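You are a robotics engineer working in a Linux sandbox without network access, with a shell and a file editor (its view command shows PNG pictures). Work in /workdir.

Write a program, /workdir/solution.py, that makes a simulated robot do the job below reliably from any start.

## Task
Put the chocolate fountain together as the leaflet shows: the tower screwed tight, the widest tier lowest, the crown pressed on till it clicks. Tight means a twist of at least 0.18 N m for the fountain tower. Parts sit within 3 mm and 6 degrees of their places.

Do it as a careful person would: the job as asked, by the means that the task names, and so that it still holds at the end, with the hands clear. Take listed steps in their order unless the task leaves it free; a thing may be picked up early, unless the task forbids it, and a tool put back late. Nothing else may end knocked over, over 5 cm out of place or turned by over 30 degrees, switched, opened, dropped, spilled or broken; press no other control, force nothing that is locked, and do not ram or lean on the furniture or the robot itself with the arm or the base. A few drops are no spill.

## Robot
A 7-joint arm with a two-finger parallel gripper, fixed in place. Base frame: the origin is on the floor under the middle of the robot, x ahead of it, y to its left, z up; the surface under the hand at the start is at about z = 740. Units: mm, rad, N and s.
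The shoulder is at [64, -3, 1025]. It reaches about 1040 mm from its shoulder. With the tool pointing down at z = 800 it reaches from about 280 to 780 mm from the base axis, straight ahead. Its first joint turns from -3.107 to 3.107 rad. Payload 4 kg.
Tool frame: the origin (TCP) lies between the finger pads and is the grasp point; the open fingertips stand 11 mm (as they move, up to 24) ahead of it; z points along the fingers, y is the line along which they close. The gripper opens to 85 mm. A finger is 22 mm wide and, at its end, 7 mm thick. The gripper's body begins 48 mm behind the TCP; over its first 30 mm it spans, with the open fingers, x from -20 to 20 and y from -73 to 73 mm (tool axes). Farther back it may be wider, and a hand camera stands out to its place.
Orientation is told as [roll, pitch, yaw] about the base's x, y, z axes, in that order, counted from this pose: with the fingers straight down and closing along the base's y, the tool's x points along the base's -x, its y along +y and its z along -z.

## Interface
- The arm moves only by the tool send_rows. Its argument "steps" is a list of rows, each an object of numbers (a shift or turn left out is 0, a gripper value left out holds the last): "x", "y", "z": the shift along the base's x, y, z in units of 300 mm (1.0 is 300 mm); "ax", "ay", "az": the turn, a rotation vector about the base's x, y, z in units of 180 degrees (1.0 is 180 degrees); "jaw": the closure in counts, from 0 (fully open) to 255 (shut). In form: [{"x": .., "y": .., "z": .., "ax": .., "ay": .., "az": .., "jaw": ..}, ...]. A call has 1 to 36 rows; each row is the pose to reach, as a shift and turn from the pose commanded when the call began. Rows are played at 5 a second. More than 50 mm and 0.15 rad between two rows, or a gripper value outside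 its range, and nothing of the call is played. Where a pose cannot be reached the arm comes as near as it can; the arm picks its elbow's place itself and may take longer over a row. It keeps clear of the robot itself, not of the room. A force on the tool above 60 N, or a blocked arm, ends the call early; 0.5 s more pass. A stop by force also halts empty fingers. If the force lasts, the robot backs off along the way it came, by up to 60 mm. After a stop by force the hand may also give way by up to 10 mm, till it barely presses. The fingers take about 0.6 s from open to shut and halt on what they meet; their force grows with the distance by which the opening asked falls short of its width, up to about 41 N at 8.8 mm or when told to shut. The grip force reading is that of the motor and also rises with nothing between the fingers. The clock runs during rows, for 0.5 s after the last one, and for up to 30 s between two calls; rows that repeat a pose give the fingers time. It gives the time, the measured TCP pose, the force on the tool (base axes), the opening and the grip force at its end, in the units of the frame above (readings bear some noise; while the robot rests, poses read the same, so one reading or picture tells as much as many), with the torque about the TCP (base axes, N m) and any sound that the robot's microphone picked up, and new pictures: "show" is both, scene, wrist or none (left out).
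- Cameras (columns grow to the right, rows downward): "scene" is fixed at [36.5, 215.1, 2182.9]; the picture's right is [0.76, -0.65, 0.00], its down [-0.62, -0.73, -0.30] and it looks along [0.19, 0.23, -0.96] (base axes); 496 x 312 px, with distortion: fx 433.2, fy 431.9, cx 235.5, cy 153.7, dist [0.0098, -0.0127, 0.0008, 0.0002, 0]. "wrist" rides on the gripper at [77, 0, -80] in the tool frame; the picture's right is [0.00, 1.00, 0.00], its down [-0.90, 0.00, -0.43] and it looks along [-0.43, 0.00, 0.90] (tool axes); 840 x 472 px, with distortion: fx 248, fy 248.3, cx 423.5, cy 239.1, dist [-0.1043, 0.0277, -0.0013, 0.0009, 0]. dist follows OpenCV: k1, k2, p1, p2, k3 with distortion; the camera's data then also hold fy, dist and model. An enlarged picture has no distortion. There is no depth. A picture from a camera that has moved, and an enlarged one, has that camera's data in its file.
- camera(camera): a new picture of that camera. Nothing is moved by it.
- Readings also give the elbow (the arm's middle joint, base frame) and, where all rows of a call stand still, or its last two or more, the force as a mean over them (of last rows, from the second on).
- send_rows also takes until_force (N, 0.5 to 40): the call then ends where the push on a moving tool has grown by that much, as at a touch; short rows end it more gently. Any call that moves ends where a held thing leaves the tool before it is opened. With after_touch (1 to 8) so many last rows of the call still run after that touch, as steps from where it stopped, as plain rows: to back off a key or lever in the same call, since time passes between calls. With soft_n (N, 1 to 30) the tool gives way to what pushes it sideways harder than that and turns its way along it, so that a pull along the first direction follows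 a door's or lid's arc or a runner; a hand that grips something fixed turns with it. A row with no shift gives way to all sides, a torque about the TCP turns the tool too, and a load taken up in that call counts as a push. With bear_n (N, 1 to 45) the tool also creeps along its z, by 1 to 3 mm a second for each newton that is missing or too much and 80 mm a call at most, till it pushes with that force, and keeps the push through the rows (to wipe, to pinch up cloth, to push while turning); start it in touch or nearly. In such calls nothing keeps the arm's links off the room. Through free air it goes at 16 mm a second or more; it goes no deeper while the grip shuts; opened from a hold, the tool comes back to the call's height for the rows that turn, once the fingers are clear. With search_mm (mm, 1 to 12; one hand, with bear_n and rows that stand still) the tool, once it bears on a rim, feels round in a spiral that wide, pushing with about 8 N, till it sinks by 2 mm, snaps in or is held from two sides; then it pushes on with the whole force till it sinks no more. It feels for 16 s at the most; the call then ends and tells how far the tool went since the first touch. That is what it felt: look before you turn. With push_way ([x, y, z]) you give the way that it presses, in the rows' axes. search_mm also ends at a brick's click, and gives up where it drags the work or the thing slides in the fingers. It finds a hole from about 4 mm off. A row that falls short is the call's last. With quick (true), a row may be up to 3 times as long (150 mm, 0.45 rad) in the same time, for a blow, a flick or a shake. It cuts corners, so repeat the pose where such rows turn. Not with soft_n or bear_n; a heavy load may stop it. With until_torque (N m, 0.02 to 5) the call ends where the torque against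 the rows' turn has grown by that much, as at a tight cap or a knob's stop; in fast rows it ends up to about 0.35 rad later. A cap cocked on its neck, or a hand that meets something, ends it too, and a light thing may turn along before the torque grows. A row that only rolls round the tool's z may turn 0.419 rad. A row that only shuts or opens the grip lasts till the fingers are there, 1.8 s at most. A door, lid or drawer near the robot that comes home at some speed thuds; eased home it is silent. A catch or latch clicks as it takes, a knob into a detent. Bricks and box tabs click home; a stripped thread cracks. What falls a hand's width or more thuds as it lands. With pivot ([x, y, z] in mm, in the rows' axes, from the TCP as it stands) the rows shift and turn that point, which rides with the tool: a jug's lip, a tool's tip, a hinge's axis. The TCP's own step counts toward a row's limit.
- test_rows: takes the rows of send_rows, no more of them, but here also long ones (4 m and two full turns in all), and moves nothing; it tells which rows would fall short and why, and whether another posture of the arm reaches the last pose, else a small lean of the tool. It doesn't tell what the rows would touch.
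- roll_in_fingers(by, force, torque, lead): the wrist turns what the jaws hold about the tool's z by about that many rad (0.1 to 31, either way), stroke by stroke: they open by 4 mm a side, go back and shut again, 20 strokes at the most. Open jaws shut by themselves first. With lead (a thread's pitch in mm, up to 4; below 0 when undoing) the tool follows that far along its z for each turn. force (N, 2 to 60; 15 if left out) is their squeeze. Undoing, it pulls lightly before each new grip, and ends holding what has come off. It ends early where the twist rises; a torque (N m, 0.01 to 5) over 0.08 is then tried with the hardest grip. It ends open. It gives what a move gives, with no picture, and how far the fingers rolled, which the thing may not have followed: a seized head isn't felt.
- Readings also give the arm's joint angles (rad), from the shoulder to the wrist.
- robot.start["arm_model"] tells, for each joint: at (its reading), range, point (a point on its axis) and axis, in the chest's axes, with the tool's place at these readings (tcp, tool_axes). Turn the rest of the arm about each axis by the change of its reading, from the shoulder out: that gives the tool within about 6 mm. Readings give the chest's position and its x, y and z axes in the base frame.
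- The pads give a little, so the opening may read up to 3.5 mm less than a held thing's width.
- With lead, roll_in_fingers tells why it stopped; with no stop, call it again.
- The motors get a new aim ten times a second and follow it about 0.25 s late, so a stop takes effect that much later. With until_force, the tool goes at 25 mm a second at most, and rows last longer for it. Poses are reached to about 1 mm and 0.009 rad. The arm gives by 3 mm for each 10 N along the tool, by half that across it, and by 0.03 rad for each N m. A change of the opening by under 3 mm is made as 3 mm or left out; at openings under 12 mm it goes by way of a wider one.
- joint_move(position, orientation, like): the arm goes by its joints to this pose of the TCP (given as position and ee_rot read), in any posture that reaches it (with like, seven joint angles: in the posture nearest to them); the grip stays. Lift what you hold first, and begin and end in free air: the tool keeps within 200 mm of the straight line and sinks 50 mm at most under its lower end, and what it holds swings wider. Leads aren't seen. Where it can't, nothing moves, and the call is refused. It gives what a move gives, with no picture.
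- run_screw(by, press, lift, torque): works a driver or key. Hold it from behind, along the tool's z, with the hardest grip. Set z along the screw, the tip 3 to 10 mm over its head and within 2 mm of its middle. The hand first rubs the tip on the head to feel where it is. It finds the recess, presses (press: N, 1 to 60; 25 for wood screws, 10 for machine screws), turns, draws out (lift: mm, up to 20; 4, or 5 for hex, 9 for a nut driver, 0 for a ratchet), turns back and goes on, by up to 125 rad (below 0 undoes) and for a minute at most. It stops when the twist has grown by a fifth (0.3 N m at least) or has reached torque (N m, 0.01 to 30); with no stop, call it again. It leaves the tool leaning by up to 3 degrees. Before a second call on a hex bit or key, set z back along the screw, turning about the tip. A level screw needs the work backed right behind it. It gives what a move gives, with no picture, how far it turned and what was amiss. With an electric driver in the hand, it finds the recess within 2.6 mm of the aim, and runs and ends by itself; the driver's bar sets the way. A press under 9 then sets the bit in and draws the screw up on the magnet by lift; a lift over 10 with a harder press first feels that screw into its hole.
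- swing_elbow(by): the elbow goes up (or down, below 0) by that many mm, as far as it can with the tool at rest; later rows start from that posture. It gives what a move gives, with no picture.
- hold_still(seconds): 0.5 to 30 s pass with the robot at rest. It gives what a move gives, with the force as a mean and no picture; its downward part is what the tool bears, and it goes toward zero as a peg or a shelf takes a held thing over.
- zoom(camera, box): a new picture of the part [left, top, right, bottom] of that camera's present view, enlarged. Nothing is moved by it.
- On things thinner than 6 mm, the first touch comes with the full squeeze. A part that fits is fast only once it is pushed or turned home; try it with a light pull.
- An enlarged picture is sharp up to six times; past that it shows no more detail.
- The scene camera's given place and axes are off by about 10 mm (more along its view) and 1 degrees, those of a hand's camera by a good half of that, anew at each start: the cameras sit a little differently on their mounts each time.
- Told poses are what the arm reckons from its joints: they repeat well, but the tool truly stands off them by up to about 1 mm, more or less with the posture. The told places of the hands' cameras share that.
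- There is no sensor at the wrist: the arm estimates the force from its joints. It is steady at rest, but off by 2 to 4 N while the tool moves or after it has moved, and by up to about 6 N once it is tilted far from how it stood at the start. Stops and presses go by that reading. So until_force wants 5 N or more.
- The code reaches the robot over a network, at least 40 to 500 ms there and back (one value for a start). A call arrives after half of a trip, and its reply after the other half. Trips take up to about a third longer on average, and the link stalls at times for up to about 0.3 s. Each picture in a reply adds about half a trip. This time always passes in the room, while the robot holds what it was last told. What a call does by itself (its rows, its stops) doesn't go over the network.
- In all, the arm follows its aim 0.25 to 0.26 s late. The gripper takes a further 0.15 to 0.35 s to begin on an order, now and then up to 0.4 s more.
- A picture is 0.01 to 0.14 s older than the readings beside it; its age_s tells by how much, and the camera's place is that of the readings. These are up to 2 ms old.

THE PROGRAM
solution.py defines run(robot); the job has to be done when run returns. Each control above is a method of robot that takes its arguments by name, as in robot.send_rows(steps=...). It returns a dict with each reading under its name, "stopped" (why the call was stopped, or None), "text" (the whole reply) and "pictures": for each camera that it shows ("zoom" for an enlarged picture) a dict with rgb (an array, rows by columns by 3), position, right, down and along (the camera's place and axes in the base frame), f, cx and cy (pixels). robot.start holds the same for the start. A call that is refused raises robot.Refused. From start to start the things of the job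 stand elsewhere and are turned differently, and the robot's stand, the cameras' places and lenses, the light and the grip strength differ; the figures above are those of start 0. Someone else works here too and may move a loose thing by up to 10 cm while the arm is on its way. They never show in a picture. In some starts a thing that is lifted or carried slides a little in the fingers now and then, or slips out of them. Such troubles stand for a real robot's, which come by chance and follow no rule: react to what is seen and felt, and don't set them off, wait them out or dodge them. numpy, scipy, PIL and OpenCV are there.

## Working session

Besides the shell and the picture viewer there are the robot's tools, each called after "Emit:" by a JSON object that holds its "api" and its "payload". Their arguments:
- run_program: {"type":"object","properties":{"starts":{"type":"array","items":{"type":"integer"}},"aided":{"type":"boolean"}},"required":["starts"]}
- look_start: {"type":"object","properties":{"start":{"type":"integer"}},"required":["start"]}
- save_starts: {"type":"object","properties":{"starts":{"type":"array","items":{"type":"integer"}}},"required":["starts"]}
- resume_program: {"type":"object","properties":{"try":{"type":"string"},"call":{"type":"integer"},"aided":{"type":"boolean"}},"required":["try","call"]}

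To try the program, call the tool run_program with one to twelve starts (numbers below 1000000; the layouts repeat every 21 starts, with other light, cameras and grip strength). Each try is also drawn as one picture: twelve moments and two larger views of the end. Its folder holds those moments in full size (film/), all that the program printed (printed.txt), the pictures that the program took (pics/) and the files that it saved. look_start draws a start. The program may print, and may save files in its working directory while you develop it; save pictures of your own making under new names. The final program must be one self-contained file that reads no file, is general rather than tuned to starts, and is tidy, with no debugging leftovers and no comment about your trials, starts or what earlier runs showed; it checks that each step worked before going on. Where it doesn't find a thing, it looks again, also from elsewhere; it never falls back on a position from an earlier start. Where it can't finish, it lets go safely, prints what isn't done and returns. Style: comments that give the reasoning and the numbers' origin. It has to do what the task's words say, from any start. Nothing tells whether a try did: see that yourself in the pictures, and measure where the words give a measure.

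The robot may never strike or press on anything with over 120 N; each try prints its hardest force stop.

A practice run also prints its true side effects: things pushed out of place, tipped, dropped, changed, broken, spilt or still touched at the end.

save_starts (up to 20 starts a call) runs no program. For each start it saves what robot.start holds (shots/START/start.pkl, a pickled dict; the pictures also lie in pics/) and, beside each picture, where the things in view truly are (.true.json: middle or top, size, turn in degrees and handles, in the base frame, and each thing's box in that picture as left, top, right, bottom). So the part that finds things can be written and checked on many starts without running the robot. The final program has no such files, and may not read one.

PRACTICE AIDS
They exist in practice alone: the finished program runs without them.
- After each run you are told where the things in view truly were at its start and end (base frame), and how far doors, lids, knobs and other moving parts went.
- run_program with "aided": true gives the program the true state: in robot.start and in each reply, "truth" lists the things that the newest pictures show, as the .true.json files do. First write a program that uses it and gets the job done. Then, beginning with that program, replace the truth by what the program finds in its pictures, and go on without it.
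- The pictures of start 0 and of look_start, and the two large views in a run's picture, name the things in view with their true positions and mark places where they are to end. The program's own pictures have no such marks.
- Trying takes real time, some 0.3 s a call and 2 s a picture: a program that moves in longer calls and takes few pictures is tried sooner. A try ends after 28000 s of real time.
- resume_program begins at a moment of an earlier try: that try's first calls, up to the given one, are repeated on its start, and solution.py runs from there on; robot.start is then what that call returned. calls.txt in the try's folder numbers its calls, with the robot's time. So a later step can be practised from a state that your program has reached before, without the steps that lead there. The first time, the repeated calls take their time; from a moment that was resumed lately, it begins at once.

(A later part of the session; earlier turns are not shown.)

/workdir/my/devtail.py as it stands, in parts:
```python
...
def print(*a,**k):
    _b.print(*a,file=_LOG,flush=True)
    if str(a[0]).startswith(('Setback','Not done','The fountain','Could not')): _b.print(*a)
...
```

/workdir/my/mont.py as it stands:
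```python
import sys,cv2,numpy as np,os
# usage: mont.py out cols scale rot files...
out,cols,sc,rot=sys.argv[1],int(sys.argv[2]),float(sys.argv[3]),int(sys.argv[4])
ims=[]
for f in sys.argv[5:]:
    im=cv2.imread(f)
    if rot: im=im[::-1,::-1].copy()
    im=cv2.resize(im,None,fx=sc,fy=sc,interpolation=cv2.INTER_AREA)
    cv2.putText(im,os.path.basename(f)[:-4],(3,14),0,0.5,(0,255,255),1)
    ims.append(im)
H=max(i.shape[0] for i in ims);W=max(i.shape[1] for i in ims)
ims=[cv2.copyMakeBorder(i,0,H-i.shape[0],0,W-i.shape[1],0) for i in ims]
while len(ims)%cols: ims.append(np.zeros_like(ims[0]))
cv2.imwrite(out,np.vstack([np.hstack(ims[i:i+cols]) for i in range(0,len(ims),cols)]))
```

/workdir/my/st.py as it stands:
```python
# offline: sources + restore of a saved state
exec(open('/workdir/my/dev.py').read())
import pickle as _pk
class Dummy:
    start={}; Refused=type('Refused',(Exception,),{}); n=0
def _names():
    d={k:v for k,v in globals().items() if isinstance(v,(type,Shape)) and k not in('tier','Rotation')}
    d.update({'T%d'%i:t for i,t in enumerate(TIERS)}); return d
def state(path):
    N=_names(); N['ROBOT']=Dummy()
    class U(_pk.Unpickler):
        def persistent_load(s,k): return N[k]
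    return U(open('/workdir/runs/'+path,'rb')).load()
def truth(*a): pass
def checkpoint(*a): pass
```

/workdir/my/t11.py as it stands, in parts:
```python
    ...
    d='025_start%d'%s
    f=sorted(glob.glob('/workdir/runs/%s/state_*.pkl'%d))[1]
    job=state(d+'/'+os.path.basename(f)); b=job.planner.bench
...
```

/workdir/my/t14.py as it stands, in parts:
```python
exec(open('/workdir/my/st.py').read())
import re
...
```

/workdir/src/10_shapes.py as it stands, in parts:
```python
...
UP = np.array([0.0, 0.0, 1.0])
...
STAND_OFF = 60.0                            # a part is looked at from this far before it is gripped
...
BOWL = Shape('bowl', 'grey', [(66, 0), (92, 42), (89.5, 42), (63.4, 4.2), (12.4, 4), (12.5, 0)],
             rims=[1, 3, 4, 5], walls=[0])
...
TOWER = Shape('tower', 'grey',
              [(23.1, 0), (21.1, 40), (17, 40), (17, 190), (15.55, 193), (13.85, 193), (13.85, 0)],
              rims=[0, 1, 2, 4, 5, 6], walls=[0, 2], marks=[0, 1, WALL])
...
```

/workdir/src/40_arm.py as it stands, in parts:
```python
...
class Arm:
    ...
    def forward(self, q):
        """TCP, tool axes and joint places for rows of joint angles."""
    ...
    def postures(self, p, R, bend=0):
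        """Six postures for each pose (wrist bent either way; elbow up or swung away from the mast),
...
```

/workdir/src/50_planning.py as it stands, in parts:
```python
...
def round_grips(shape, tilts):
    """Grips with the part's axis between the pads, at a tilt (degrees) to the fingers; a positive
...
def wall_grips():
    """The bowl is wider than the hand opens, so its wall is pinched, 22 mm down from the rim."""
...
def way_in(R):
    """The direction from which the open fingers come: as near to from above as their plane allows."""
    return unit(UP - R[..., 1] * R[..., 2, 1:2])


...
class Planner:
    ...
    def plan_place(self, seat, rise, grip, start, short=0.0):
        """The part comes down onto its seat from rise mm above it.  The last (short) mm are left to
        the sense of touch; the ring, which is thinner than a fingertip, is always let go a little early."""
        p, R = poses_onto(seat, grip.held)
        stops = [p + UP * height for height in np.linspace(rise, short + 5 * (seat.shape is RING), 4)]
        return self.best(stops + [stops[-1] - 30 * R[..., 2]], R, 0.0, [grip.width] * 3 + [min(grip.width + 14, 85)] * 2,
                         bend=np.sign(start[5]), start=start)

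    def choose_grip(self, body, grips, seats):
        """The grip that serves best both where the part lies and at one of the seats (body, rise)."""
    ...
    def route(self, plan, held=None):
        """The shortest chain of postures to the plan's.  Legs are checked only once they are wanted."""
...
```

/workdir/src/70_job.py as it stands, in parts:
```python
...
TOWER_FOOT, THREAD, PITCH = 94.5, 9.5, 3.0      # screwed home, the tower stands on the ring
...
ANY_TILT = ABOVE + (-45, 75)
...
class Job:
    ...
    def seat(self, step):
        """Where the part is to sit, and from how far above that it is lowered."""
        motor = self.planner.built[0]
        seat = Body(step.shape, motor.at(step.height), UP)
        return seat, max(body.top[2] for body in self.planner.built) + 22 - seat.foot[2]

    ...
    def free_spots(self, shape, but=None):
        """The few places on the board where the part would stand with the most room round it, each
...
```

```bash
cd /workdir && cat > my/plan_test.py <<'E'
# offline: plans all picks and places for a saved survey, with the arm teleported
exec(open('/workdir/my/st.py').read())
def tele(arm,q):
    arm.q=np.array(q); (arm.p,),(arm.R,),_=arm.forward(arm.q)
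def dry(job,tag):
    pl,arm=job.planner,job.arm; pl.perched=[]; out=[]; t0=time.time()
    for step in list(job.steps):
        sh=step.shape; seat,rise=job.seat(step); bodies=[b for b in pl.loose if b.shape is sh]
        grips=list(wall_grips() if sh is BOWL else round_grips(sh,step.tilts))
        if not bodies: out.append(sh.name+' NONE'); pl.built.append(seat); continue
        cost,choice,body=min([(*pl.choose_grip(b,grips,[(seat,rise)]),b) for b in bodies],key=lambda c:c[0])
        s='%s %.1f'%(sh.name.replace(' tier','').split()[-1],cost)
        try:
            if choice is None:
                cost,choice,body=min([(*pl.choose_grip(b,list(round_grips(sh,ANY_TILT)),job.free_spots(sh,b)),b) for b in bodies],key=lambda c:c[0])
                s+=' VIA %.1f'%cost
                pl.loose=[b for b in pl.loose if b is not body]
            else:
                grip,op,plan=choice; arm.gap=op; n=len(pl.route(plan)); 
                q,c,_=arm.postures((plan.p-STAND_OFF*way_in(plan.R)+UP*(60 if sh.height>100 else 35))[None],plan.R[None]); tele(arm,q[np.abs(q[:,0]-plan.q).sum(1).argmin(),0])
                pl.loose=[b for b in pl.loose if b is not body]; arm.gap=grip.width
                place=pl.plan_place(seat,rise,grip,arm.q,3); r=pl.route(place,grip.held)
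                s+=' r%d/%d %.1f'%(n,len(r),np.abs(np.diff([arm.q]+list(r),axis=0)).sum())
                q,c,_=arm.postures((place.p-rise*UP+5*UP-45*place.R[:,2])[None],place.R[None]); tele(arm,q[np.abs(q[:,0]-place.q).sum(1).argmin(),0])
        except NoWay as e: s+=' NOWAY'; pl.loose=[b for b in pl.loose if b is not body]
        pl.built.append(seat if sh is not TOWER else seat._replace(foot=seat.foot-THREAD*UP)); out.append(s)
    print(tag,'%.0fs'%(time.time()-t0),', '.join(out),flush=True)
for a in sys.argv[1:]:
    f=sorted(glob.glob('/workdir/runs/%s/state_*.pkl'%a))[1]; dry(state(f[14:]),a)
E
(python3 my/plan_test.py 025_start{1,3,5} > /tmp/a.txt 2>&1 &  python3 my/plan_test.py 025_start{6,9,10} > /tmp/b.txt 2>&1; wait); cat /tmp/a.txt /tmp/b.txt
```

```text
  strays 40 5
  strays 40 67
  strays 40 36
  strays 120 46
025_start1 25s bowl 1.7 r1/2 2.9, ring 0.7 r2/2 2.4, tower 2.5 r2/3 5.5, auger 1.2 r1/2 2.9, widest 3.2 r2/2 8.8, sleeve 2.0 r4/2 2.9, wide 2.8 r3/2 7.9, sleeve 2.9 r3/2 6.4, narrow 2.4 r2/3 5.7, sleeve inf VIA 1.6, narrowest 1.7 r3/2 3.7, crown 1.7 r2/3 7.3
  strays 40 73
025_start3 23s bowl 1.7 r1/2 3.0, ring 0.7 r2/2 2.5, tower 3.3 r2/2 9.6, auger 1.1 r2/2 2.6, widest 3.0 r3/3 5.2, sleeve 2.4 r3/3 2.7, wide 2.5 r3/2 4.6, sleeve 3.4 r3/3 8.6, narrow 1.4 r2/2 3.5, sleeve 3.2 r3/2 8.6, narrowest 1.2 r2/2 5.0, crown 0.8 r2/2 4.4
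  strays 40 39
  strays 40 18
  strays 40 13
  strays 40 33
  strays 40 44
  strays 40 76
025_start5 28s bowl 1.4 r1/2 2.5, ring 0.7 r2/2 2.4, tower NONE, auger inf VIA 1.0, widest 4.3 r2/3 12.1, sleeve 2.0 r2/2 2.3, wide 2.7 r2/2 3.6, sleeve 3.7 r3/3 9.3, narrow 2.0 r3/2 5.3, sleeve 4.0 r5/4 13.1, narrowest 2.0 r3/2 4.6, crown 0.9 r2/2 4.2
  strays 40 46
025_start6 21s bowl 1.6 r1/2 2.3, ring 0.8 r2/2 2.2, tower 2.7 r2/2 4.0, auger 1.3 r2/2 3.1, widest 2.7 r2/3 5.9, sleeve 2.2 r2/2 3.8, wide 2.2 r3/4 5.0, sleeve 2.8 r3/1 5.2, narrow 1.7 r3/2 4.8, sleeve 3.9 r2/2 4.4, narrowest 1.4 r3/3 4.6, crown 0.9 r2/2 2.2
025_start9 19s bowl 1.3 r1/2 2.1, ring 0.8 r2/2 2.0, tower 2.2 r2/2 2.3, auger 1.4 r3/2 3.2, widest 1.4 r2/2 3.3, sleeve 1.8 r3/3 3.5, wide 1.6 r3/3 16.0, sleeve 2.8 r3/2 4.6, narrow 1.2 r2/2 2.9, sleeve 3.4 r3/2 1.9, narrowest 1.4 r2/2 3.9, crown 1.2 r3/2 2.9
  strays 120 85
  strays 120 79
025_start10 25s bowl 1.7 r1/2 2.5, ring 0.7 r2/2 2.2, tower 3.2 r3/3 7.2, auger 1.3 r1/2 3.2, widest 3.1 r3/1 7.2, sleeve 2.1 r3/2 3.9, wide 2.2 r2/1 5.3, sleeve 2.7 r2/2 4.1, narrow 2.3 r2/2 4.7, sleeve 3.3 r4/3 2.9, narrowest 1.5 r3/2 4.0, crown 1.0 r2/2 4.5
```

Emit:
{"api": "run_program", "payload": {"starts": [11,12,13,14,15,16,17,18,19,2,7,8], "aided": true}}

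```text
start 11: the program ran to its end; ended at 929 s after 502 calls; force stops 0; side effects: none; picture: runs/028_start11/film.png
truly, at the start (base frame, mm): fountain motor middle [346.0, 365.0, 806.0], turned -45.0 degrees; fountain bowl middle [201.0, 630.0, 773.0], turned -45.0 degrees; sealing ring middle [349.0, 560.0, 763.0], turned -45.0 degrees; spiral auger middle [608.0, 295.0, 853.0], turned -45.0 degrees; widest tier middle [143.0, 419.0, 770.0], turned 48.0 degrees; spacer sleeve middle [652.0, 154.0, 763.0], turned 123.0 degrees; wide tier middle [414.0, 185.0, 769.0], turned -45.0 degrees; spacer sleeve middle [232.0, 291.0, 763.0], turned 152.0 degrees; narrow tier middle [-7.0, 563.0, 768.0], turned -73.0 degrees; spacer sleeve middle [543.0, 23.0, 763.0], turned -103.0 degrees; narrowest tier middle [495.0, 83.0, 767.0], turned -45.0 degrees; fountain tower middle [423.0, 501.0, 772.0], turned 116.0 degrees; fountain crown middle [754.0, 239.0, 763.0], turned 31.0 degrees
truly, at the end (base frame, mm): fountain motor middle [346.0, 365.0, 806.0], turned -45.0 degrees; fountain bowl middle [346.0, 366.0, 858.0], turned -62.0 degrees; spiral auger middle [345.0, 364.0, 961.0], turned 18.0 degrees; widest tier middle [346.0, 366.0, 887.0], turned 37.0 degrees; wide tier middle [346.0, 366.0, 928.0], turned -33.0 degrees; narrow tier middle [346.0, 365.0, 969.0], turned -113.0 degrees; narrowest tier middle [347.0, 366.0, 1010.0], turned -4.0 degrees; fountain tower middle [346.0, 365.0, 943.0], turned -69.0 degrees; fountain crown middle [346.0, 365.0, 1042.0], turned 159.0 degrees; fountain board middle [360.0, 379.0, 766.0], turned -45.0 degrees
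Setback: the arm refused a move: it found no way there; nothing moved.
The fountain is together.

start 12: the program ran to its end; ended at 922 s after 474 calls; force stops 0; side effects: none; picture: runs/028_start12/film.png
truly, at the start (base frame, mm): fountain motor middle [346.0, 371.0, 806.0], turned -45.0 degrees; fountain bowl middle [201.0, 636.0, 773.0], turned -45.0 degrees; sealing ring middle [350.0, 565.0, 763.0], turned -45.0 degrees; spiral auger middle [608.0, 300.0, 853.0], turned -45.0 degrees; widest tier middle [136.0, 422.0, 770.0], turned 58.0 degrees; spacer sleeve middle [270.0, 283.0, 763.0], turned -55.0 degrees; wide tier middle [413.0, 191.0, 769.0], turned -45.0 degrees; spacer sleeve middle [483.0, 266.0, 763.0], turned 176.0 degrees; narrow tier middle [-7.0, 573.0, 768.0], turned 59.0 degrees; spacer sleeve middle [701.0, 266.0, 763.0], turned 122.0 degrees; narrowest tier middle [489.0, 39.0, 767.0], turned -96.0 degrees; fountain tower middle [542.0, 116.0, 773.0], turned 152.0 degrees; fountain crown middle [650.0, 357.0, 761.0], turned 36.0 degrees; fountain board middle [361.0, 385.0, 766.0], turned -45.0 degrees
truly, at the end (base frame, mm): fountain motor middle [347.0, 371.0, 806.0], turned -45.0 degrees; fountain bowl middle [347.0, 371.0, 858.0], turned -36.0 degrees; spiral auger middle [346.0, 372.0, 961.0], turned -43.0 degrees; widest tier middle [347.0, 372.0, 887.0], turned 48.0 degrees; wide tier middle [346.0, 371.0, 928.0], turned -33.0 degrees; narrow tier middle [346.0, 371.0, 969.0], turned 19.0 degrees; narrowest tier middle [347.0, 370.0, 1010.0], turned -48.0 degrees; fountain tower middle [347.0, 371.0, 943.0], turned -72.0 degrees; fountain crown middle [347.0, 371.0, 1042.0], turned 57.0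 degrees; fountain board middle [361.0, 385.0, 766.0], turned -45.0 degrees
Setback: the arm refused a move: it found no way there; nothing moved.
The fountain is together.

start 13: the program ran to its end; ended at 147 s after 97 calls; force stops 0; side effects: none; picture: runs/028_start13/film.png
truly, at the start (base frame, mm): fountain motor middle [314.0, 392.0, 806.0], turned 46.0 degrees; fountain bowl middle [126.0, 632.0, 773.0], turned -43.0 degrees; sealing ring middle [276.0, 565.0, 763.0], turned -43.0 degrees; spiral auger middle [542.0, 307.0, 853.0], turned -43.0 degrees; widest tier middle [102.0, 439.0, 770.0], turned -43.0 degrees; spacer sleeve middle [516.0, 260.0, 763.0], turned 136.0 degrees; wide tier middle [287.0, 204.0, 769.0], turned -126.0 degrees; spacer sleeve middle [501.0, 29.0, 763.0], turned -149.0 degrees; narrow tier middle [-66.0, 523.0, 768.0], turned 52.0 degrees; spacer sleeve middle [437.0, 302.0, 763.0], turned -26.0 degrees; narrowest tier middle [434.0, 92.0, 767.0], turned -43.0 degrees; fountain tower middle [625.0, 253.0, 769.0], turned 132.0 degrees; fountain crown middle [593.0, 109.0, 763.0], turned -92.0 degrees; fountain board middle [292.0, 385.0, 766.0], turned -43.0 degrees
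truly, at the end (base frame, mm): fountain motor middle [314.0, 392.0, 806.0], turned 46.0 degrees; fountain bowl middle [126.0, 632.0, 773.0], turned -43.0 degrees; sealing ring middle [276.0, 565.0, 763.0], turned -43.0 degrees; spiral auger middle [542.0, 307.0, 853.0], turned -43.0 degrees; widest tier middle [102.0, 439.0, 770.0], turned -43.0 degrees; spacer sleeve middle [516.0, 260.0, 763.0], turned 136.0 degrees; wide tier middle [287.0, 204.0, 769.0], turned -126.0 degrees; spacer sleeve middle [501.0, 29.0, 763.0], turned -149.0 degrees; narrow tier middle [-66.0, 523.0, 768.0], turned 52.0 degrees; spacer sleeve middle [437.0, 302.0, 763.0], turned -26.0 degrees; narrowest tier middle [434.0, 92.0, 767.0], turned -43.0 degrees; fountain tower middle [625.0, 253.0, 769.0], turned 132.0 degrees; fountain crown middle [593.0, 109.0, 763.0], turned -92.0 degrees; fountain board middle [292.0, 385.0, 766.0], turned -43.0 degrees; fountain leaflet middle [364.0, 787.0, 873.0], turned -46.0 degrees
Setback: the arm fell short on its way (None).
Setback: the arm fell short on its way (None).
Setback: the arm fell short on its way (None).
Setback: the arm fell short on its way (None).
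Setback: the arm fell short on its way (None).
Setback: the arm fell short on its way (None).
Setback: the arm fell short on its way (None).
Setback: the arm fell short on its way (None).
Not done: bowl, sealing ring, tower, auger, widest tier, spacer sleeve, wide tier, spacer sleeve, narrow tier, spacer sleeve, narrowest tier, crown

start 14: the program ran to its end; ended at 12 s after 16 calls; force stops 0; side effects: none; picture: runs/028_start14/film.png
truly, at the start (base frame, mm): fountain motor middle [183.0, 463.0, 806.0], turned -45.0 degrees; fountain bowl middle [38.0, 728.0, 773.0], turned -45.0 degrees; sealing ring middle [187.0, 658.0, 763.0], turned -45.0 degrees; spiral auger middle [445.0, 393.0, 853.0], turned -45.0 degrees; widest tier middle [9.0, 536.0, 770.0], turned -45.0 degrees; spacer sleeve middle [272.0, 563.0, 763.0], turned 106.0 degrees; wide tier middle [251.0, 283.0, 769.0], turned -45.0 degrees; spacer sleeve middle [144.0, 332.0, 763.0], turned -153.0 degrees; narrow tier middle [-189.0, 657.0, 764.0], turned -143.0 degrees; spacer sleeve middle [392.0, 120.0, 763.0], turned -84.0 degrees; narrowest tier middle [332.0, 181.0, 767.0], turned -45.0 degrees; fountain tower middle [481.0, 203.0, 770.0], turned -107.0 degrees; fountain crown middle [376.0, 409.0, 766.0], turned -52.0 degrees
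truly, at the end (base frame, mm): fountain motor middle [183.0, 463.0, 806.0], turned -45.0 degrees; fountain bowl middle [38.0, 728.0, 773.0], turned -45.0 degrees; sealing ring middle [187.0, 658.0, 763.0], turned -45.0 degrees; spiral auger middle [445.0, 393.0, 853.0], turned -45.0 degrees; widest tier middle [9.0, 536.0, 770.0], turned -45.0 degrees; spacer sleeve middle [272.0, 563.0, 763.0], turned 106.0 degrees; wide tier middle [251.0, 283.0, 769.0], turned -45.0 degrees; spacer sleeve middle [144.0, 332.0, 763.0], turned -153.0 degrees; narrow tier middle [-189.0, 657.0, 764.0], turned -143.0 degrees; spacer sleeve middle [392.0, 120.0, 763.0], turned -84.0 degrees; narrowest tier middle [332.0, 181.0, 767.0], turned -45.0 degrees; fountain tower middle [481.0, 203.0, 770.0], turned -107.0 degrees; fountain crown middle [376.0, 409.0, 766.0], turned -52.0 degrees; fountain board middle [197.0, 477.0, 766.0], turned -45.0 degrees
Setback: the place is out of reach.
Setback: the place is out of reach.
Setback: the place is out of reach.
Setback: the place is out of reach.
Setback: the place is out of reach.
Setback: the place is out of reach.
Setback: the place is out of reach.
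Setback: the place is out of reach.
Not done: bowl, sealing ring, tower, auger, widest tier, spacer sleeve, wide tier, spacer sleeve, narrow tier, spacer sleeve, narrowest tier, crown

start 15: the program ran to its end; ended at 499 s after 249 calls; force stops 0; side effects: none; picture: runs/028_start15/film.png
truly, at the start (base frame, mm): fountain motor middle [342.0, 441.0, 806.0], turned -45.0 degrees; fountain bowl middle [199.0, 708.0, 773.0], turned -45.0 degrees; sealing ring middle [347.0, 636.0, 763.0], turned -45.0 degrees; spiral auger middle [603.0, 369.0, 853.0], turned -45.0 degrees; widest tier middle [168.0, 515.0, 770.0], turned -45.0 degrees; spacer sleeve middle [711.0, 363.0, 757.0], turned 87.0 degrees; wide tier middle [469.0, 326.0, 769.0], turned 162.0 degrees; spacer sleeve middle [586.0, 479.0, 759.0], turned 61.0 degrees; narrow tier middle [0.0, 609.0, 768.0], turned 97.0 degrees; spacer sleeve middle [642.0, 425.0, 759.0], turned 125.0 degrees; narrowest tier middle [431.0, 174.0, 767.0], turned 149.0 degrees; fountain tower middle [691.0, 259.0, 769.0], turned -167.0 degrees; fountain crown middle [554.0, 92.0, 766.0], turned -131.0 degrees
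truly, at the end (base frame, mm): fountain motor middle [321.0, 259.0, 818.0], turned -37.0 degrees; fountain bowl middle [312.0, 268.0, 869.0], turned -48.0 degrees; sealing ring middle [314.0, 265.0, 855.0], turned -50.0 degrees; spiral auger middle [551.0, 402.0, 853.0], turned -44.0 degrees; widest tier middle [109.0, 541.0, 770.0], turned -44.0 degrees; spacer sleeve middle [699.0, 371.0, 751.0], turned 58.0 degrees; wide tier middle [431.0, 366.0, 769.0], turned 164.0 degrees; spacer sleeve middle [562.0, 501.0, 751.0], turned -14.0 degrees; narrow tier middle [-58.0, 630.0, 768.0], turned 98.0 degrees; spacer sleeve middle [623.0, 442.0, 751.0], turned 58.0 degrees; narrowest tier middle [384.0, 202.0, 767.0], turned 150.0 degrees; fountain tower middle [297.0, 283.0, 960.0], turned 143.0 degrees; fountain crown middle [522.0, 112.0, 761.0], turned -128.0 degrees
Setback: the motor is no longer where it was.
Setback: the tower does not go down to its seat.
Setback: the arm fell short on its way (the held thing left the tool; the commanded pose is now the measured one).
Setback: the motor is not to be seen.
Setback: the motor is not to be seen.
Setback: the motor is not to be seen.
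Setback: the motor is not to be seen.
Setback: the motor is not to be seen.
Not done: tower, auger, widest tier, spacer sleeve, wide tier, spacer sleeve, narrow tier, spacer sleeve, narrowest tier, crown

start 16: the program ran to its end; ended at 392 s after 215 calls; force stops 0; side effects: none; picture: runs/028_start16/film.png
truly, at the start (base frame, mm): fountain motor middle [273.0, 522.0, 806.0], turned -45.0 degrees; fountain bowl middle [128.0, 787.0, 773.0], turned -45.0 degrees; sealing ring middle [276.0, 716.0, 763.0], turned -45.0 degrees; spiral auger middle [534.0, 451.0, 853.0], turned -45.0 degrees; widest tier middle [98.0, 595.0, 770.0], turned -45.0 degrees; spacer sleeve middle [617.0, 354.0, 763.0], turned 155.0 degrees; wide tier middle [431.0, 306.0, 769.0], turned 142.0 degrees; spacer sleeve middle [481.0, 412.0, 763.0], turned 149.0 degrees; narrow tier middle [-21.0, 688.0, 768.0], turned -45.0 degrees; spacer sleeve middle [522.0, 526.0, 763.0], turned -95.0 degrees; narrowest tier middle [550.0, 248.0, 767.0], turned 92.0 degrees; fountain tower middle [363.0, 663.0, 769.0], turned 93.0 degrees; fountain crown middle [418.0, 554.0, 766.0], turned -46.0 degrees; fountain board middle [287.0, 536.0, 766.0], turned -45.0 degrees
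truly, at the end (base frame, mm): fountain motor middle [246.0, 495.0, 806.0], turned -49.0 degrees; fountain bowl middle [154.0, 428.0, 805.0], turned -53.0 degrees; sealing ring middle [140.0, 420.0, 764.0], turned -69.0 degrees; spiral auger middle [535.0, 451.0, 853.0], turned -45.0 degrees; widest tier middle [98.0, 595.0, 770.0], turned -45.0 degrees; spacer sleeve middle [617.0, 354.0, 763.0], turned 155.0 degrees; wide tier middle [431.0, 306.0, 769.0], turned 142.0 degrees; spacer sleeve middle [482.0, 412.0, 763.0], turned 149.0 degrees; narrow tier middle [-21.0, 688.0, 768.0], turned -45.0 degrees; spacer sleeve middle [522.0, 526.0, 763.0], turned -95.0 degrees; narrowest tier middle [550.0, 248.0, 767.0], turned 92.0 degrees; fountain tower middle [159.0, 750.0, 848.0], turned -85.0 degrees; fountain crown middle [418.0, 554.0, 766.0], turned -46.0 degrees; fountain board middle [287.0, 536.0, 766.0], turned -45.0 degrees
Setback: the motor is no longer where it was.
Setback: the motor is not to be seen.
Setback: the motor is not to be seen.
Setback: the motor is not to be seen.
Setback: the motor is not to be seen.
Setback: the motor is not to be seen.
Setback: the motor is not to be seen.
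Setback: the motor is not to be seen.
Not done: tower, auger, widest tier, spacer sleeve, wide tier, spacer sleeve, narrow tier, spacer sleeve, narrowest tier, crown

start 17: the program ran to its end; ended at 1599 s after 795 calls; force stops 0; side effects: none; picture: runs/028_start17/film.png
truly, at the start (base frame, mm): fountain motor middle [255.0, 491.0, 806.0], turned -6.0 degrees; fountain bowl middle [125.0, 794.0, 773.0], turned -46.0 degrees; sealing ring middle [272.0, 720.0, 763.0], turned -46.0 degrees; spiral auger middle [525.0, 450.0, 853.0], turned -46.0 degrees; widest tier middle [91.0, 602.0, 770.0], turned -46.0 degrees; spacer sleeve middle [491.0, 174.0, 759.0], turned -67.0 degrees; wide tier middle [338.0, 294.0, 769.0], turned -61.0 degrees; spacer sleeve middle [578.0, 500.0, 757.0], turned -135.0 degrees; narrow tier middle [-25.0, 698.0, 768.0], turned -46.0 degrees; spacer sleeve middle [505.0, 267.0, 763.0], turned 147.0 degrees; narrowest tier middle [665.0, 392.0, 764.0], turned -139.0 degrees; fountain tower middle [560.0, 357.0, 772.0], turned -33.0 degrees; fountain crown middle [352.0, 615.0, 766.0], turned -133.0 degrees; fountain board middle [279.0, 540.0, 766.0], turned -46.0 degrees
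truly, at the end (base frame, mm): fountain motor middle [256.0, 490.0, 806.0], turned -6.0 degrees; fountain bowl middle [256.0, 490.0, 858.0], turned -17.0 degrees; spiral auger middle [256.0, 491.0, 961.0], turned -62.0 degrees; widest tier middle [256.0, 490.0, 887.0], turned -65.0 degrees; wide tier middle [256.0, 490.0, 928.0], turned 61.0 degrees; narrow tier middle [256.0, 489.0, 969.0], turned -61.0 degrees; narrowest tier middle [256.0, 490.0, 1010.0], turned -66.0 degrees; fountain tower middle [256.0, 490.0, 943.0], turned 87.0 degrees; fountain crown middle [256.0, 490.0, 1042.0], turned -129.0 degrees; fountain board middle [279.0, 540.0, 766.0], turned -46.0 degrees
Setback: the tower is no longer where it was.
Setback: the auger does not go down to its seat.
Setback: the place is out of reach.
Setback: the spacer sleeve is no longer where it was.
Setback: the spacer sleeve is no longer where it was.
Setback: the spacer sleeve does not go down to its seat.
Setback: the spacer sleeve does not go down to its seat.
Setback: the spacer sleeve is no longer where it was.
The fountain is together.

start 18: the program ran to its end; ended at 1353 s after 609 calls; force stops 0; side effects: none; picture: runs/028_start18/film.png
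truly, at the start (base frame, mm): fountain motor middle [273.0, 522.0, 806.0], turned -45.0 degrees; fountain bowl middle [128.0, 787.0, 773.0], turned -45.0 degrees; sealing ring middle [276.0, 716.0, 763.0], turned -45.0 degrees; spiral auger middle [534.0, 451.0, 853.0], turned -45.0 degrees; widest tier middle [98.0, 595.0, 770.0], turned -45.0 degrees; spacer sleeve middle [423.0, 397.0, 763.0], turned -122.0 degrees; wide tier middle [340.0, 342.0, 769.0], turned -45.0 degrees; spacer sleeve middle [408.0, 602.0, 763.0], turned 149.0 degrees; narrow tier middle [-90.0, 741.0, 766.0], turned -47.0 degrees; spacer sleeve middle [450.0, 466.0, 763.0], turned 142.0 degrees; narrowest tier middle [391.0, 236.0, 767.0], turned -56.0 degrees; fountain tower middle [536.0, 212.0, 768.0], turned -67.0 degrees; fountain crown middle [619.0, 397.0, 766.0], turned -170.0 degrees; fountain board middle [287.0, 536.0, 766.0], turned -45.0 degrees
truly, at the end (base frame, mm): fountain motor middle [273.0, 522.0, 806.0], turned -45.0 degrees; fountain bowl middle [274.0, 522.0, 858.0], turned -20.0 degrees; spiral auger middle [274.0, 522.0, 961.0], turned -110.0 degrees; widest tier middle [273.0, 522.0, 887.0], turned -65.0 degrees; wide tier middle [274.0, 522.0, 928.0], turned -43.0 degrees; narrow tier middle [274.0, 522.0, 969.0], turned -82.0 degrees; narrowest tier middle [273.0, 522.0, 1010.0], turned 32.0 degrees; fountain tower middle [273.0, 522.0, 943.0], turned -97.0 degrees; fountain crown middle [273.0, 522.0, 1042.0], turned -126.0 degrees; fountain board middle [287.0, 536.0, 766.0], turned -45.0 degrees
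Setback: the auger does not go down to its seat.
Setback: the place is out of reach.
Setback: the narrowest tier is no longer where it was.
The fountain is together.

start 19: the program ran to its end; ended at 1126 s after 557 calls; force stops 0; side effects: none; picture: runs/028_start19/film.png
truly, at the start (base frame, mm): fountain motor middle [337.0, 539.0, 806.0], turned 145.0 degrees; fountain bowl middle [114.0, 723.0, 773.0], turned -45.0 degrees; sealing ring middle [263.0, 653.0, 763.0], turned -45.0 degrees; spiral auger middle [523.0, 390.0, 853.0], turned -45.0 degrees; widest tier middle [86.0, 531.0, 770.0], turned -45.0 degrees; spacer sleeve middle [408.0, 421.0, 763.0], turned -134.0 degrees; wide tier middle [333.0, 237.0, 769.0], turned -44.0 degrees; spacer sleeve middle [389.0, 136.0, 763.0], turned -172.0 degrees; narrow tier middle [-80.0, 669.0, 768.0], turned 142.0 degrees; spacer sleeve middle [431.0, 313.0, 763.0], turned 127.0 degrees; narrowest tier middle [575.0, 186.0, 764.0], turned -45.0 degrees; fountain tower middle [509.0, 512.0, 767.0], turned 97.0 degrees; fountain crown middle [267.0, 377.0, 766.0], turned 12.0 degrees; fountain board middle [275.0, 473.0, 766.0], turned -45.0 degrees
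truly, at the end (base frame, mm): fountain motor middle [337.0, 539.0, 806.0], turned 145.0 degrees; fountain bowl middle [337.0, 539.0, 858.0], turned -63.0 degrees; spiral auger middle [337.0, 539.0, 961.0], turned -24.0 degrees; widest tier middle [337.0, 540.0, 887.0], turned -68.0 degrees; wide tier middle [337.0, 539.0, 928.0], turned -24.0 degrees; narrow tier middle [338.0, 540.0, 969.0], turned 104.0 degrees; narrowest tier middle [337.0, 540.0, 1010.0], turned -25.0 degrees; fountain tower middle [337.0, 539.0, 943.0], turned -52.0 degrees; fountain crown middle [337.0, 539.0, 1042.0], turned 33.0 degrees; fountain board middle [275.0, 473.0, 766.0], turned -45.0 degrees
Setback: the auger does not go down to its seat.
Setback: the place is out of reach.
The fountain is together.

start 2: the program ran to its end; ended at 837 s after 371 calls; force stops 0; side effects: none; picture: runs/028_start2/film.png
truly, at the start (base frame, mm): fountain motor middle [291.0, 476.0, 806.0], turned -131.0 degrees; fountain bowl middle [164.0, 754.0, 773.0], turned -45.0 degrees; sealing ring middle [313.0, 683.0, 763.0], turned -45.0 degrees; spiral auger middle [570.0, 418.0, 853.0], turned -45.0 degrees; widest tier middle [134.0, 562.0, 770.0], turned -45.0 degrees; spacer sleeve middle [462.0, 144.0, 763.0], turned -138.0 degrees; wide tier middle [582.0, 224.0, 769.0], turned 59.0 degrees; spacer sleeve middle [688.0, 396.0, 758.0], turned -171.0 degrees; narrow tier middle [-51.0, 679.0, 766.0], turned -40.0 degrees; spacer sleeve middle [440.0, 540.0, 763.0], turned -79.0 degrees; narrowest tier middle [708.0, 293.0, 763.0], turned 53.0 degrees; fountain tower middle [360.0, 587.0, 772.0], turned -176.0 degrees; fountain crown middle [413.0, 277.0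, 766.0], turned -179.0 degrees
truly, at the end (base frame, mm): fountain motor middle [290.0, 476.0, 806.0], turned -131.0 degrees; fountain bowl middle [290.0, 475.0, 858.0], turned -22.0 degrees; sealing ring middle [290.0, 475.0, 844.0], turned -61.0 degrees; spiral auger middle [291.0, 477.0, 961.0], turned -33.0 degrees; widest tier middle [134.0, 562.0, 770.0], turned -45.0 degrees; spacer sleeve middle [462.0, 144.0, 763.0], turned -138.0 degrees; wide tier middle [582.0, 224.0, 769.0], turned 59.0 degrees; spacer sleeve middle [688.0, 396.0, 758.0], turned -171.0 degrees; narrow tier middle [-53.0, 678.0, 766.0], turned -40.0 degrees; spacer sleeve middle [440.0, 533.0, 763.0], turned -76.0 degrees; narrowest tier middle [708.0, 293.0, 762.0], turned 53.0 degrees; fountain tower middle [290.0, 476.0, 943.0], turned -107.0 degrees; fountain crown middle [413.0, 277.0, 766.0], turned -179.0 degrees; fountain board middle [323.0, 503.0, 766.0], turned -45.0 degrees
Setback: the fingers met something on their way to the tower.
Setback: there is no room to grip the tower.
Setback: there is no room to grip the tower.
Setback: there is no room to grip the tower.
Setback: there is no room to grip the tower.
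Setback: the auger is not seen to sit right.
Setback: there is no room to grip the auger.
Setback: there is no room to grip the auger.
Setback: there is no room to grip the auger.
Setback: there is no room to grip the auger.
Setback: there is no room to grip the auger.
Setback: there is no room to grip the auger.
Setback: there is no room to grip the auger.
Not done: auger, widest tier, spacer sleeve, wide tier, spacer sleeve, narrow tier, spacer sleeve, narrowest tier, crown

start 7: the program ran to its end; ended at 1253 s after 658 calls; force stops 0; side effects: none; picture: runs/028_start7/film.png
truly, at the start (base frame, mm): fountain motor middle [221.0, 425.0, 806.0], turned -45.0 degrees; fountain bowl middle [77.0, 691.0, 773.0], turned -45.0 degrees; sealing ring middle [226.0, 619.0, 763.0], turned -45.0 degrees; spiral auger middle [483.0, 353.0, 853.0], turned -45.0 degrees; widest tier middle [47.0, 498.0, 770.0], turned -45.0 degrees; spacer sleeve middle [391.0, 318.0, 763.0], turned -75.0 degrees; wide tier middle [292.0, 228.0, 769.0], turned 145.0 degrees; spacer sleeve middle [375.0, 458.0, 763.0], turned 71.0 degrees; narrow tier middle [-122.0, 647.0, 768.0], turned -135.0 degrees; spacer sleeve middle [578.0, 194.0, 758.0], turned 177.0 degrees; narrowest tier middle [411.0, 139.0, 767.0], turned 103.0 degrees; fountain tower middle [542.0, 377.0, 768.0], turned 155.0 degrees; fountain crown middle [630.0, 271.0, 762.0], turned 69.0 degrees; fountain board middle [236.0, 439.0, 766.0], turned -45.0 degrees
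truly, at the end (base frame, mm): fountain motor middle [221.0, 425.0, 806.0], turned -46.0 degrees; fountain bowl middle [222.0, 425.0, 858.0], turned -23.0 degrees; spiral auger middle [221.0, 426.0, 961.0], turned -40.0 degrees; widest tier middle [221.0, 425.0, 887.0], turned 95.0 degrees; wide tier middle [221.0, 425.0, 928.0], turned 117.0 degrees; narrow tier middle [221.0, 426.0, 969.0], turned -144.0 degrees; narrowest tier middle [222.0, 425.0, 1010.0], turned 156.0 degrees; fountain tower middle [221.0, 425.0, 943.0], turned 154.0 degrees; fountain crown middle [221.0, 425.0, 1042.0], turned -176.0 degrees; fountain board middle [236.0, 439.0, 766.0], turned -45.0 degrees
Setback: the motor is no longer where it was.
Setback: the motor is no longer where it was.
Setback: the auger does not go down to its seat.
Setback: the auger is not seen to sit right.
Setback: the narrowest tier is no longer where it was.
The fountain is together.

start 8: the program ran to its end; ended at 472 s after 210 calls; force stops 0; side effects: none; picture: runs/028_start8/film.png
truly, at the start (base frame, mm): fountain motor middle [308.0, 487.0, 806.0], turned -45.0 degrees; fountain bowl middle [163.0, 752.0, 773.0], turned -45.0 degrees; sealing ring middle [312.0, 681.0, 763.0], turned -45.0 degrees; spiral auger middle [570.0, 416.0, 853.0], turned -45.0 degrees; widest tier middle [134.0, 559.0, 770.0], turned -45.0 degrees; spacer sleeve middle [525.0, 442.0, 763.0], turned -138.0 degrees; wide tier middle [413.0, 242.0, 769.0], turned -23.0 degrees; spacer sleeve middle [612.0, 474.0, 758.0], turned 117.0 degrees; narrow tier middle [-51.0, 705.0, 766.0], turned -12.0 degrees; spacer sleeve middle [593.0, 233.0, 763.0], turned 42.0 degrees; narrowest tier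 middle [502.0, 113.0, 764.0], turned 54.0 degrees; fountain tower middle [734.0, 303.0, 760.0], turned -50.0 degrees; fountain crown middle [497.0, 527.0, 766.0], turned 178.0 degrees; fountain board middle [322.0, 501.0, 766.0], turned -45.0 degrees
truly, at the end (base frame, mm): fountain motor middle [308.0, 487.0, 806.0], turned -45.0 degrees; fountain bowl middle [309.0, 486.0, 858.0], turned -23.0 degrees; sealing ring middle [308.0, 487.0, 844.0], turned -65.0 degrees; spiral auger middle [570.0, 416.0, 853.0], turned -45.0 degrees; widest tier middle [134.0, 559.0, 770.0], turned -45.0 degrees; spacer sleeve middle [525.0, 442.0, 763.0], turned -138.0 degrees; wide tier middle [413.0, 242.0, 769.0], turned -23.0 degrees; spacer sleeve middle [612.0, 474.0, 758.0], turned 117.0 degrees; narrow tier middle [-51.0, 705.0, 766.0], turned -12.0 degrees; spacer sleeve middle [593.0, 233.0, 763.0], turned 42.0 degrees; narrowest tier middle [502.0, 113.0, 764.0], turned 54.0 degrees; fountain tower middle [734.0, 303.0, 760.0], turned -50.0 degrees; fountain crown middle [497.0, 527.0, 766.0], turned 178.0 degrees; fountain board middle [322.0, 501.0, 766.0], turned -45.0 degrees
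Setback: there is no room to grip the tower.
Setback: there is no room to grip the tower.
Setback: there is no room to grip the tower.
Setback: there is no room to grip the tower.
Setback: there is no room to grip the tower.
Setback: there is no room to grip the tower.
Setback: there is no room to grip the tower.
Setback: there is no room to grip the tower.
Not done: tower, auger, widest tier, spacer sleeve, wide tier, spacer sleeve, narrow tier, spacer sleeve, narrowest tier, crown
```

```bash
cd /workdir; grep -v "TRUTH\|    .dbg" runs/028_start16/log.txt | cut -c1-190 | head -90
```

```text
== checkpoint 0 bowl t=0 real 0
table 0.12 [340.61 583.5  752.  ] -44.57 [461. 270.] motor [(array([279.43, 538.48, 752.  ]), array([0., 0., 1.]))]
calibrated 1.29 [ 0.38 -1.29  0.77] [ 0.56 -0.35  0.13] [272.65 521.73 752.  ]
stack 0.76 0.87 [ 0.42  0.4  -0.44]
  found bowl foot [128.  788.4 750. ] tilt 0.7 az -96 0.84
  found sealing ring foot [276.  716.5 761.3] tilt 0.8 az -176 0.85
  found crown foot [418.  554.4 751.7] tilt 0.4 az 175 0.87
  found widest tier foot [ 97.8 594.8 752.3] tilt 0.2 az -100 0.87
  found wide tier foot [430.2 306.9 752.2] tilt 0.7 az -147 0.81
  found narrow tier foot [-20.8 688.5 751.9] tilt 1.2 az -68 0.84
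  found narrowest tier foot [548.6 249.  753. ] tilt 1.5 az -58 0.75
  found auger foot [533.6 451.6 752.5] tilt 0.2 az -74 0.82
  found tower foot [458.6 669.3 769.6] tilt 90.1 az -177 0.83
  found spacer sleeve foot [618.  354.9 750. ] tilt 1.8 az 171 0.75
  found spacer sleeve foot [522.  526.9 752.5] tilt 2.6 az -134 0.7
  found spacer sleeve foot [481.6 412.7 752. ] tilt 1.7 az -168 0.67
missing []
== checkpoint 35 bowl t=69 real 135
grip bowl True 1.67 tilt 0.0 [  0.   -54.03  86.07] open 22.0
  seen bowl foot [126.9 786.9 751.8] tilt 0.8 az -36 moved [-0.79 -1.42  1.85] 0.77 0.89 0.9
  seen bowl foot [127.  786.8 752. ] tilt 0.8 az -38 moved [ 0.11 -0.09  0.14] 0.77 0.9 0.91
  gap 4.0 24.3 [-2.1, 1.3, -0.6]
  held [ 2.06  0.13 -2.04] [ 0.1  0.  -0. ] y -64.51 -0.54 0.63 0.76
  route 1 [0.38 0.23 0.04 0.37 0.09 0.44 0.77]
  held [0.55 1.01 0.05] [ 0.42 -0.58  0.38] y -63.37 -0.54 0.77 0.86
  route 1 [0.19 0.31 0.03 0.32 0.04 0.17 0.26]
  vantage 69.98 -120.12 0.0 54
  route 1 [0.25 0.12 0.03 0.18 0.09 0.2  0.28]
  vantage -70.37 -70.19 0.0 54
  guide [ 0.06 -1.06  0.15] 0.79 0.81
  route 1 [0.04 0.28 0.08 0.44 0.03 0.23 0.06]
  held [-0.01  0.07 -0.08] [-0.03 -0.02  0.01] y -63.31 -0.54 0.78 0.89
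  touch stopped in row 14: the force on the tool [-0.24 -0.13  5.61] [-0.2, -0.6, -1.8] [-0.14, 0.25, 0.04]
  down stopped in row 14: the force o [-0.24 -0.13 -0.39]
  held [-0.38 -0.66 -0.55] [ 0.6  -0.02  0.02] y -63.79 -0.53 0.78 0.89
  part off [-0.69 -0.63 -0.28] tilt 0.69
  on stack [-0.8  -0.3  -0.12] 0.69 0.79 0.91 0.73
== checkpoint 66 sealing ring t=139 real 185
grip sealing ring True 0.74 tilt 15.0 [-2.71  0.   20.18] open 66
  seen sealing ring foot [276.4 715.3 759.3] tilt 3.1 az 121 moved [ 0.4  -1.02 -2.03] 0.92 0.9 0.94
  seen sealing ring foot [276.5 715.4 759. ] tilt 4.8 az 115 moved [ 0.09  0.09 -0.34] 0.87 0.91 0.94
  gap 48.1 26.3 [-1.1, -1.1, -0.4]
  held [ 0.68  0.82 -2.04] [-2.03  4.26 -0.53] y 0.46 -0.03 0.87 0.83
  route 1 [0.12 0.59 0.01 0.89 0.07 0.6  0.17]
  held [ 0.09 -0.01 -0.15] [-0.31  0.14 -0.06] y 0.43 -0.04 0.95 0.93
  vantage 20.03 -34.94 0.0 54
  vantage -20.45 -34.91 0.0 54
  guide [-0.22  0.22 -0.29] 0.86 0.86
  held [-0. -0. -0.] [-0.02 -0.02 -0.  ] y 0.43 -0.04 0.95 0.93
  touch stopped in row 10: the force on the tool [-0.47 -0.25 12.35] [-0.9, -0.2, -0.2] [-0.01, -0.01, 0.26]
  touch stopped in row 4: the force on the tool  [ 0.43 -0.55 12.65] [-0.4, 0.7, -0.2] [-0.19, -0.05, 0.07]
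  down stopped in row 4: the force on [ 0.43 -0.55  6.65]
  held [-0.05 -0.    0.12] [-0.02 -0.   -0.  ] y 0.42 -0.04 0.97 1.0
  part off [ 0.35 -0.37  5.84] tilt 0.41
  on stack [-0.24 -0.57 -0.13] 0.39 0.99 1.0 0.75
== checkpoint 96 tower t=181 real 220
grip tower True 3.37 tilt 90.0 [-100.      0.     11.91] open 52
  seen tower foot [459.  668.5 768.5] tilt 89.8 az -177 moved [ 0.43 -0.46 -0.59] 0.89 0.77 1.0
  seen tower foot [458.9 668.4 768.2] tilt 89.8 az -177 moved [-0.09 -0.06 -0.23] 0.87 0.73 1.0
  gap 32.9 26.5 [-0.7, 0.1, -0.2]
  held [-0.23  0.27 -0.89] [-0.   -0.21  0.26] y 0.33 0.0 0.91 0.86
  route 1 [0.55 0.83 0.02 1.28 1.51 0.22 0.55]
  held [-0.04  0.1   0.4 ] [-0.    0.31 -0.08] y 0.3 0.0 0.89 0.81
  route 1 [0.23 0.52 0.   0.5  1.35 0.22 0.89]
  vantage -2.11 -130.65 1.38 54
  vantage 94.01 -96.19 1.28 54
  guide [ 2.02 -4.79 -0.01] 0.04 0.04
Setback: the motor is no longer where it was.
== checkpoint 119 tower t=228 real 259
stack 0.25 0.16 [-29.67 -20.98   0.64]
Setback: the motor is not to be seen.
== checkpoint 130 tower t=246 real 273
stack 0.14 0.17 [32.28 84.45  0.07]
Setback: the motor is not to be seen.
== checkpoint 141 tower t=263 real 286
stack 0.25 0.17 [-29.24 -21.48   0.44]
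Setback: the motor is not to be seen.
== checkpoint 152 tower t=280 real 300
stack 0.24 0.16 [-29.36 -21.42   0.44]
Setback: the motor is not to be seen.
== checkpoint 163 tower t=297 real 313
stack 0.13 0.15 [31.64 84.37 -0.21]
Setback: the motor is not to be seen.
== checkpoint 174 tower t=314 real 326
stack 0.26 0.14 [-22.62 -28.75   0.56]
Setback: the motor is not to be seen.
== checkpoint 185 tower t=331 real 339
stack 0.13 0.16 [34.83 82.69 -0.58]
Setback: the motor is not to be seen.
  held [-0.34  0.15 -0.46] [ 0.   -0.31 -0.13] y 0.23 0.0 0.88 0.83
```

View /workdir/runs/028_start16/film.png

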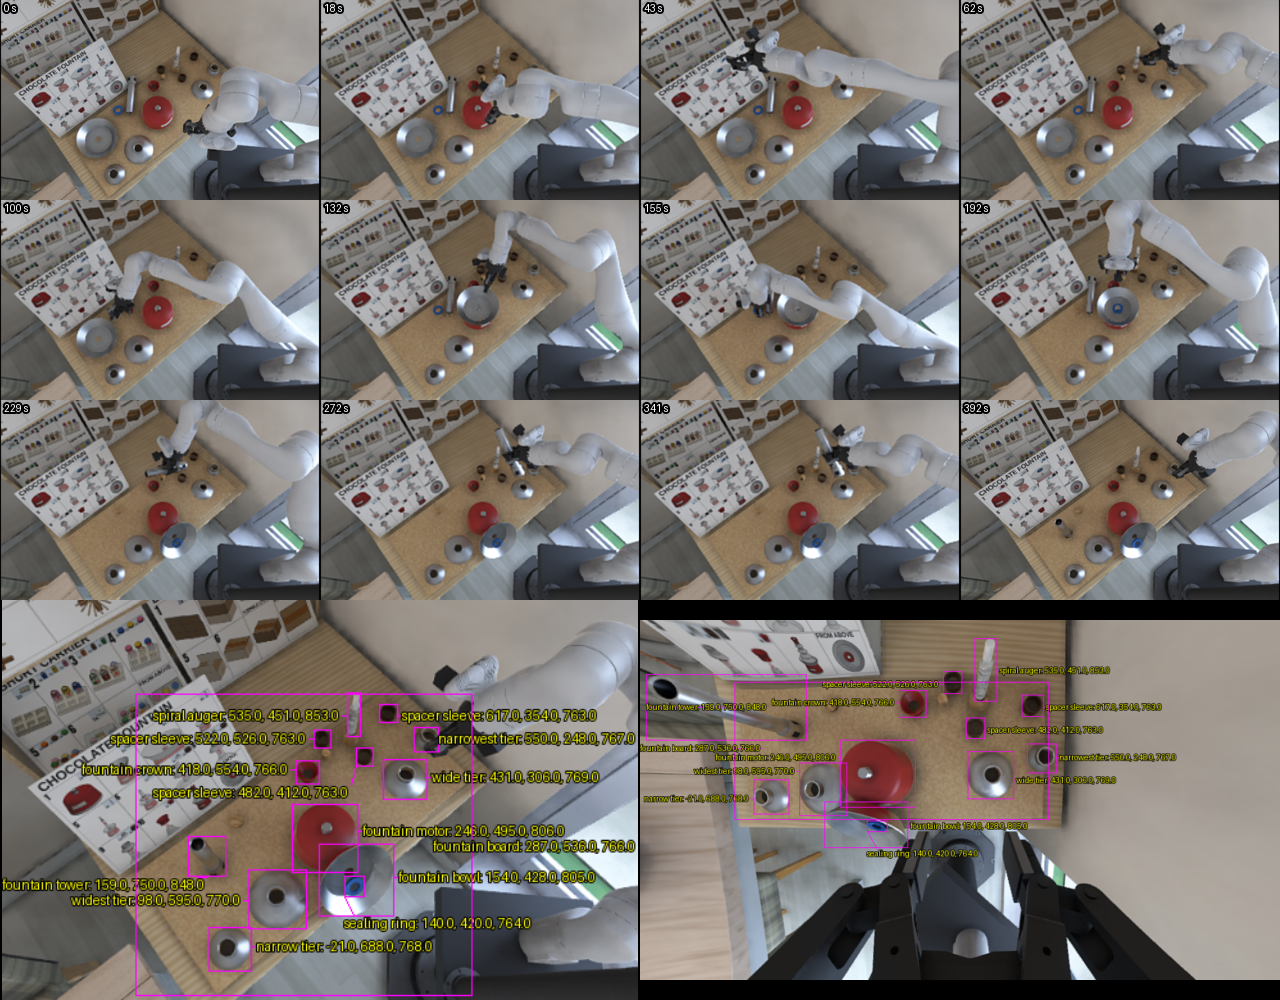

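```bash
cd /workdir && ls runs/028_start16/dbg | tr '\n' ' '; sed -n 96,120p runs/028_start16/calls.txt; python3 my/mont.py my/m.png 2 0.8 0 runs/028_start16/dbg/0{20,21,22,23}*.jpg
```

```text
001_survey.pkl 001_survey0.jpg 001_survey1.jpg 001_survey2.jpg 001_survey3.jpg 002_take.pkl 002_take0.jpg 003_take.pkl 003_take0.jpg 004_held.pkl 004_held0.jpg 005_held.pkl 005_held0.jpg 006_guide.pkl 006_guide0.jpg 006_guide1.jpg 007_held.pkl 007_held0.jpg 008_held.pkl 008_held0.jpg 009_check.pkl 009_check0.jpg 010_take.pkl 010_take0.jpg 011_take.pkl 011_take0.jpg 012_held.pkl 012_held0.jpg 013_held.pkl 013_held0.jpg 014_guide.pkl 014_guide0.jpg 014_guide1.jpg 015_held.pkl 015_held0.jpg 016_held.pkl 016_held0.jpg 017_check.pkl 017_check0.jpg 018_take.pkl 018_take0.jpg 019_take.pkl 019_take0.jpg 020_held.pkl 020_held0.jpg 021_held.pkl 021_held0.jpg 022_guide.pkl 022_guide0.jpg 022_guide1.jpg 023_held.pkl 023_held0.jpg 024_held.pkl 024_held0.jpg 96 181.7 s camera
97 186.0 s send_rows
98 189.0 s joint_move
99 192.0 s joint_move
100 194.1 s joint_move
101 194.3 s zoom
102 197.3 s send_rows
103 197.5 s zoom
104 201.4 s send_rows
105 203.2 s send_rows
106 205.1 s send_rows
107 205.3 s zoom
108 208.5 s joint_move
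109 211.7 s joint_move
110 213.5 s joint_move
111 213.7 s zoom
112 217.1 s joint_move
113 219.9 s joint_move
114 222.6 s joint_move
115 222.8 s zoom
116 225.4 s joint_move
117 227.8 s joint_move
118 228.0 s zoom
119 229.1 s camera
120 232.2 s joint_move
```

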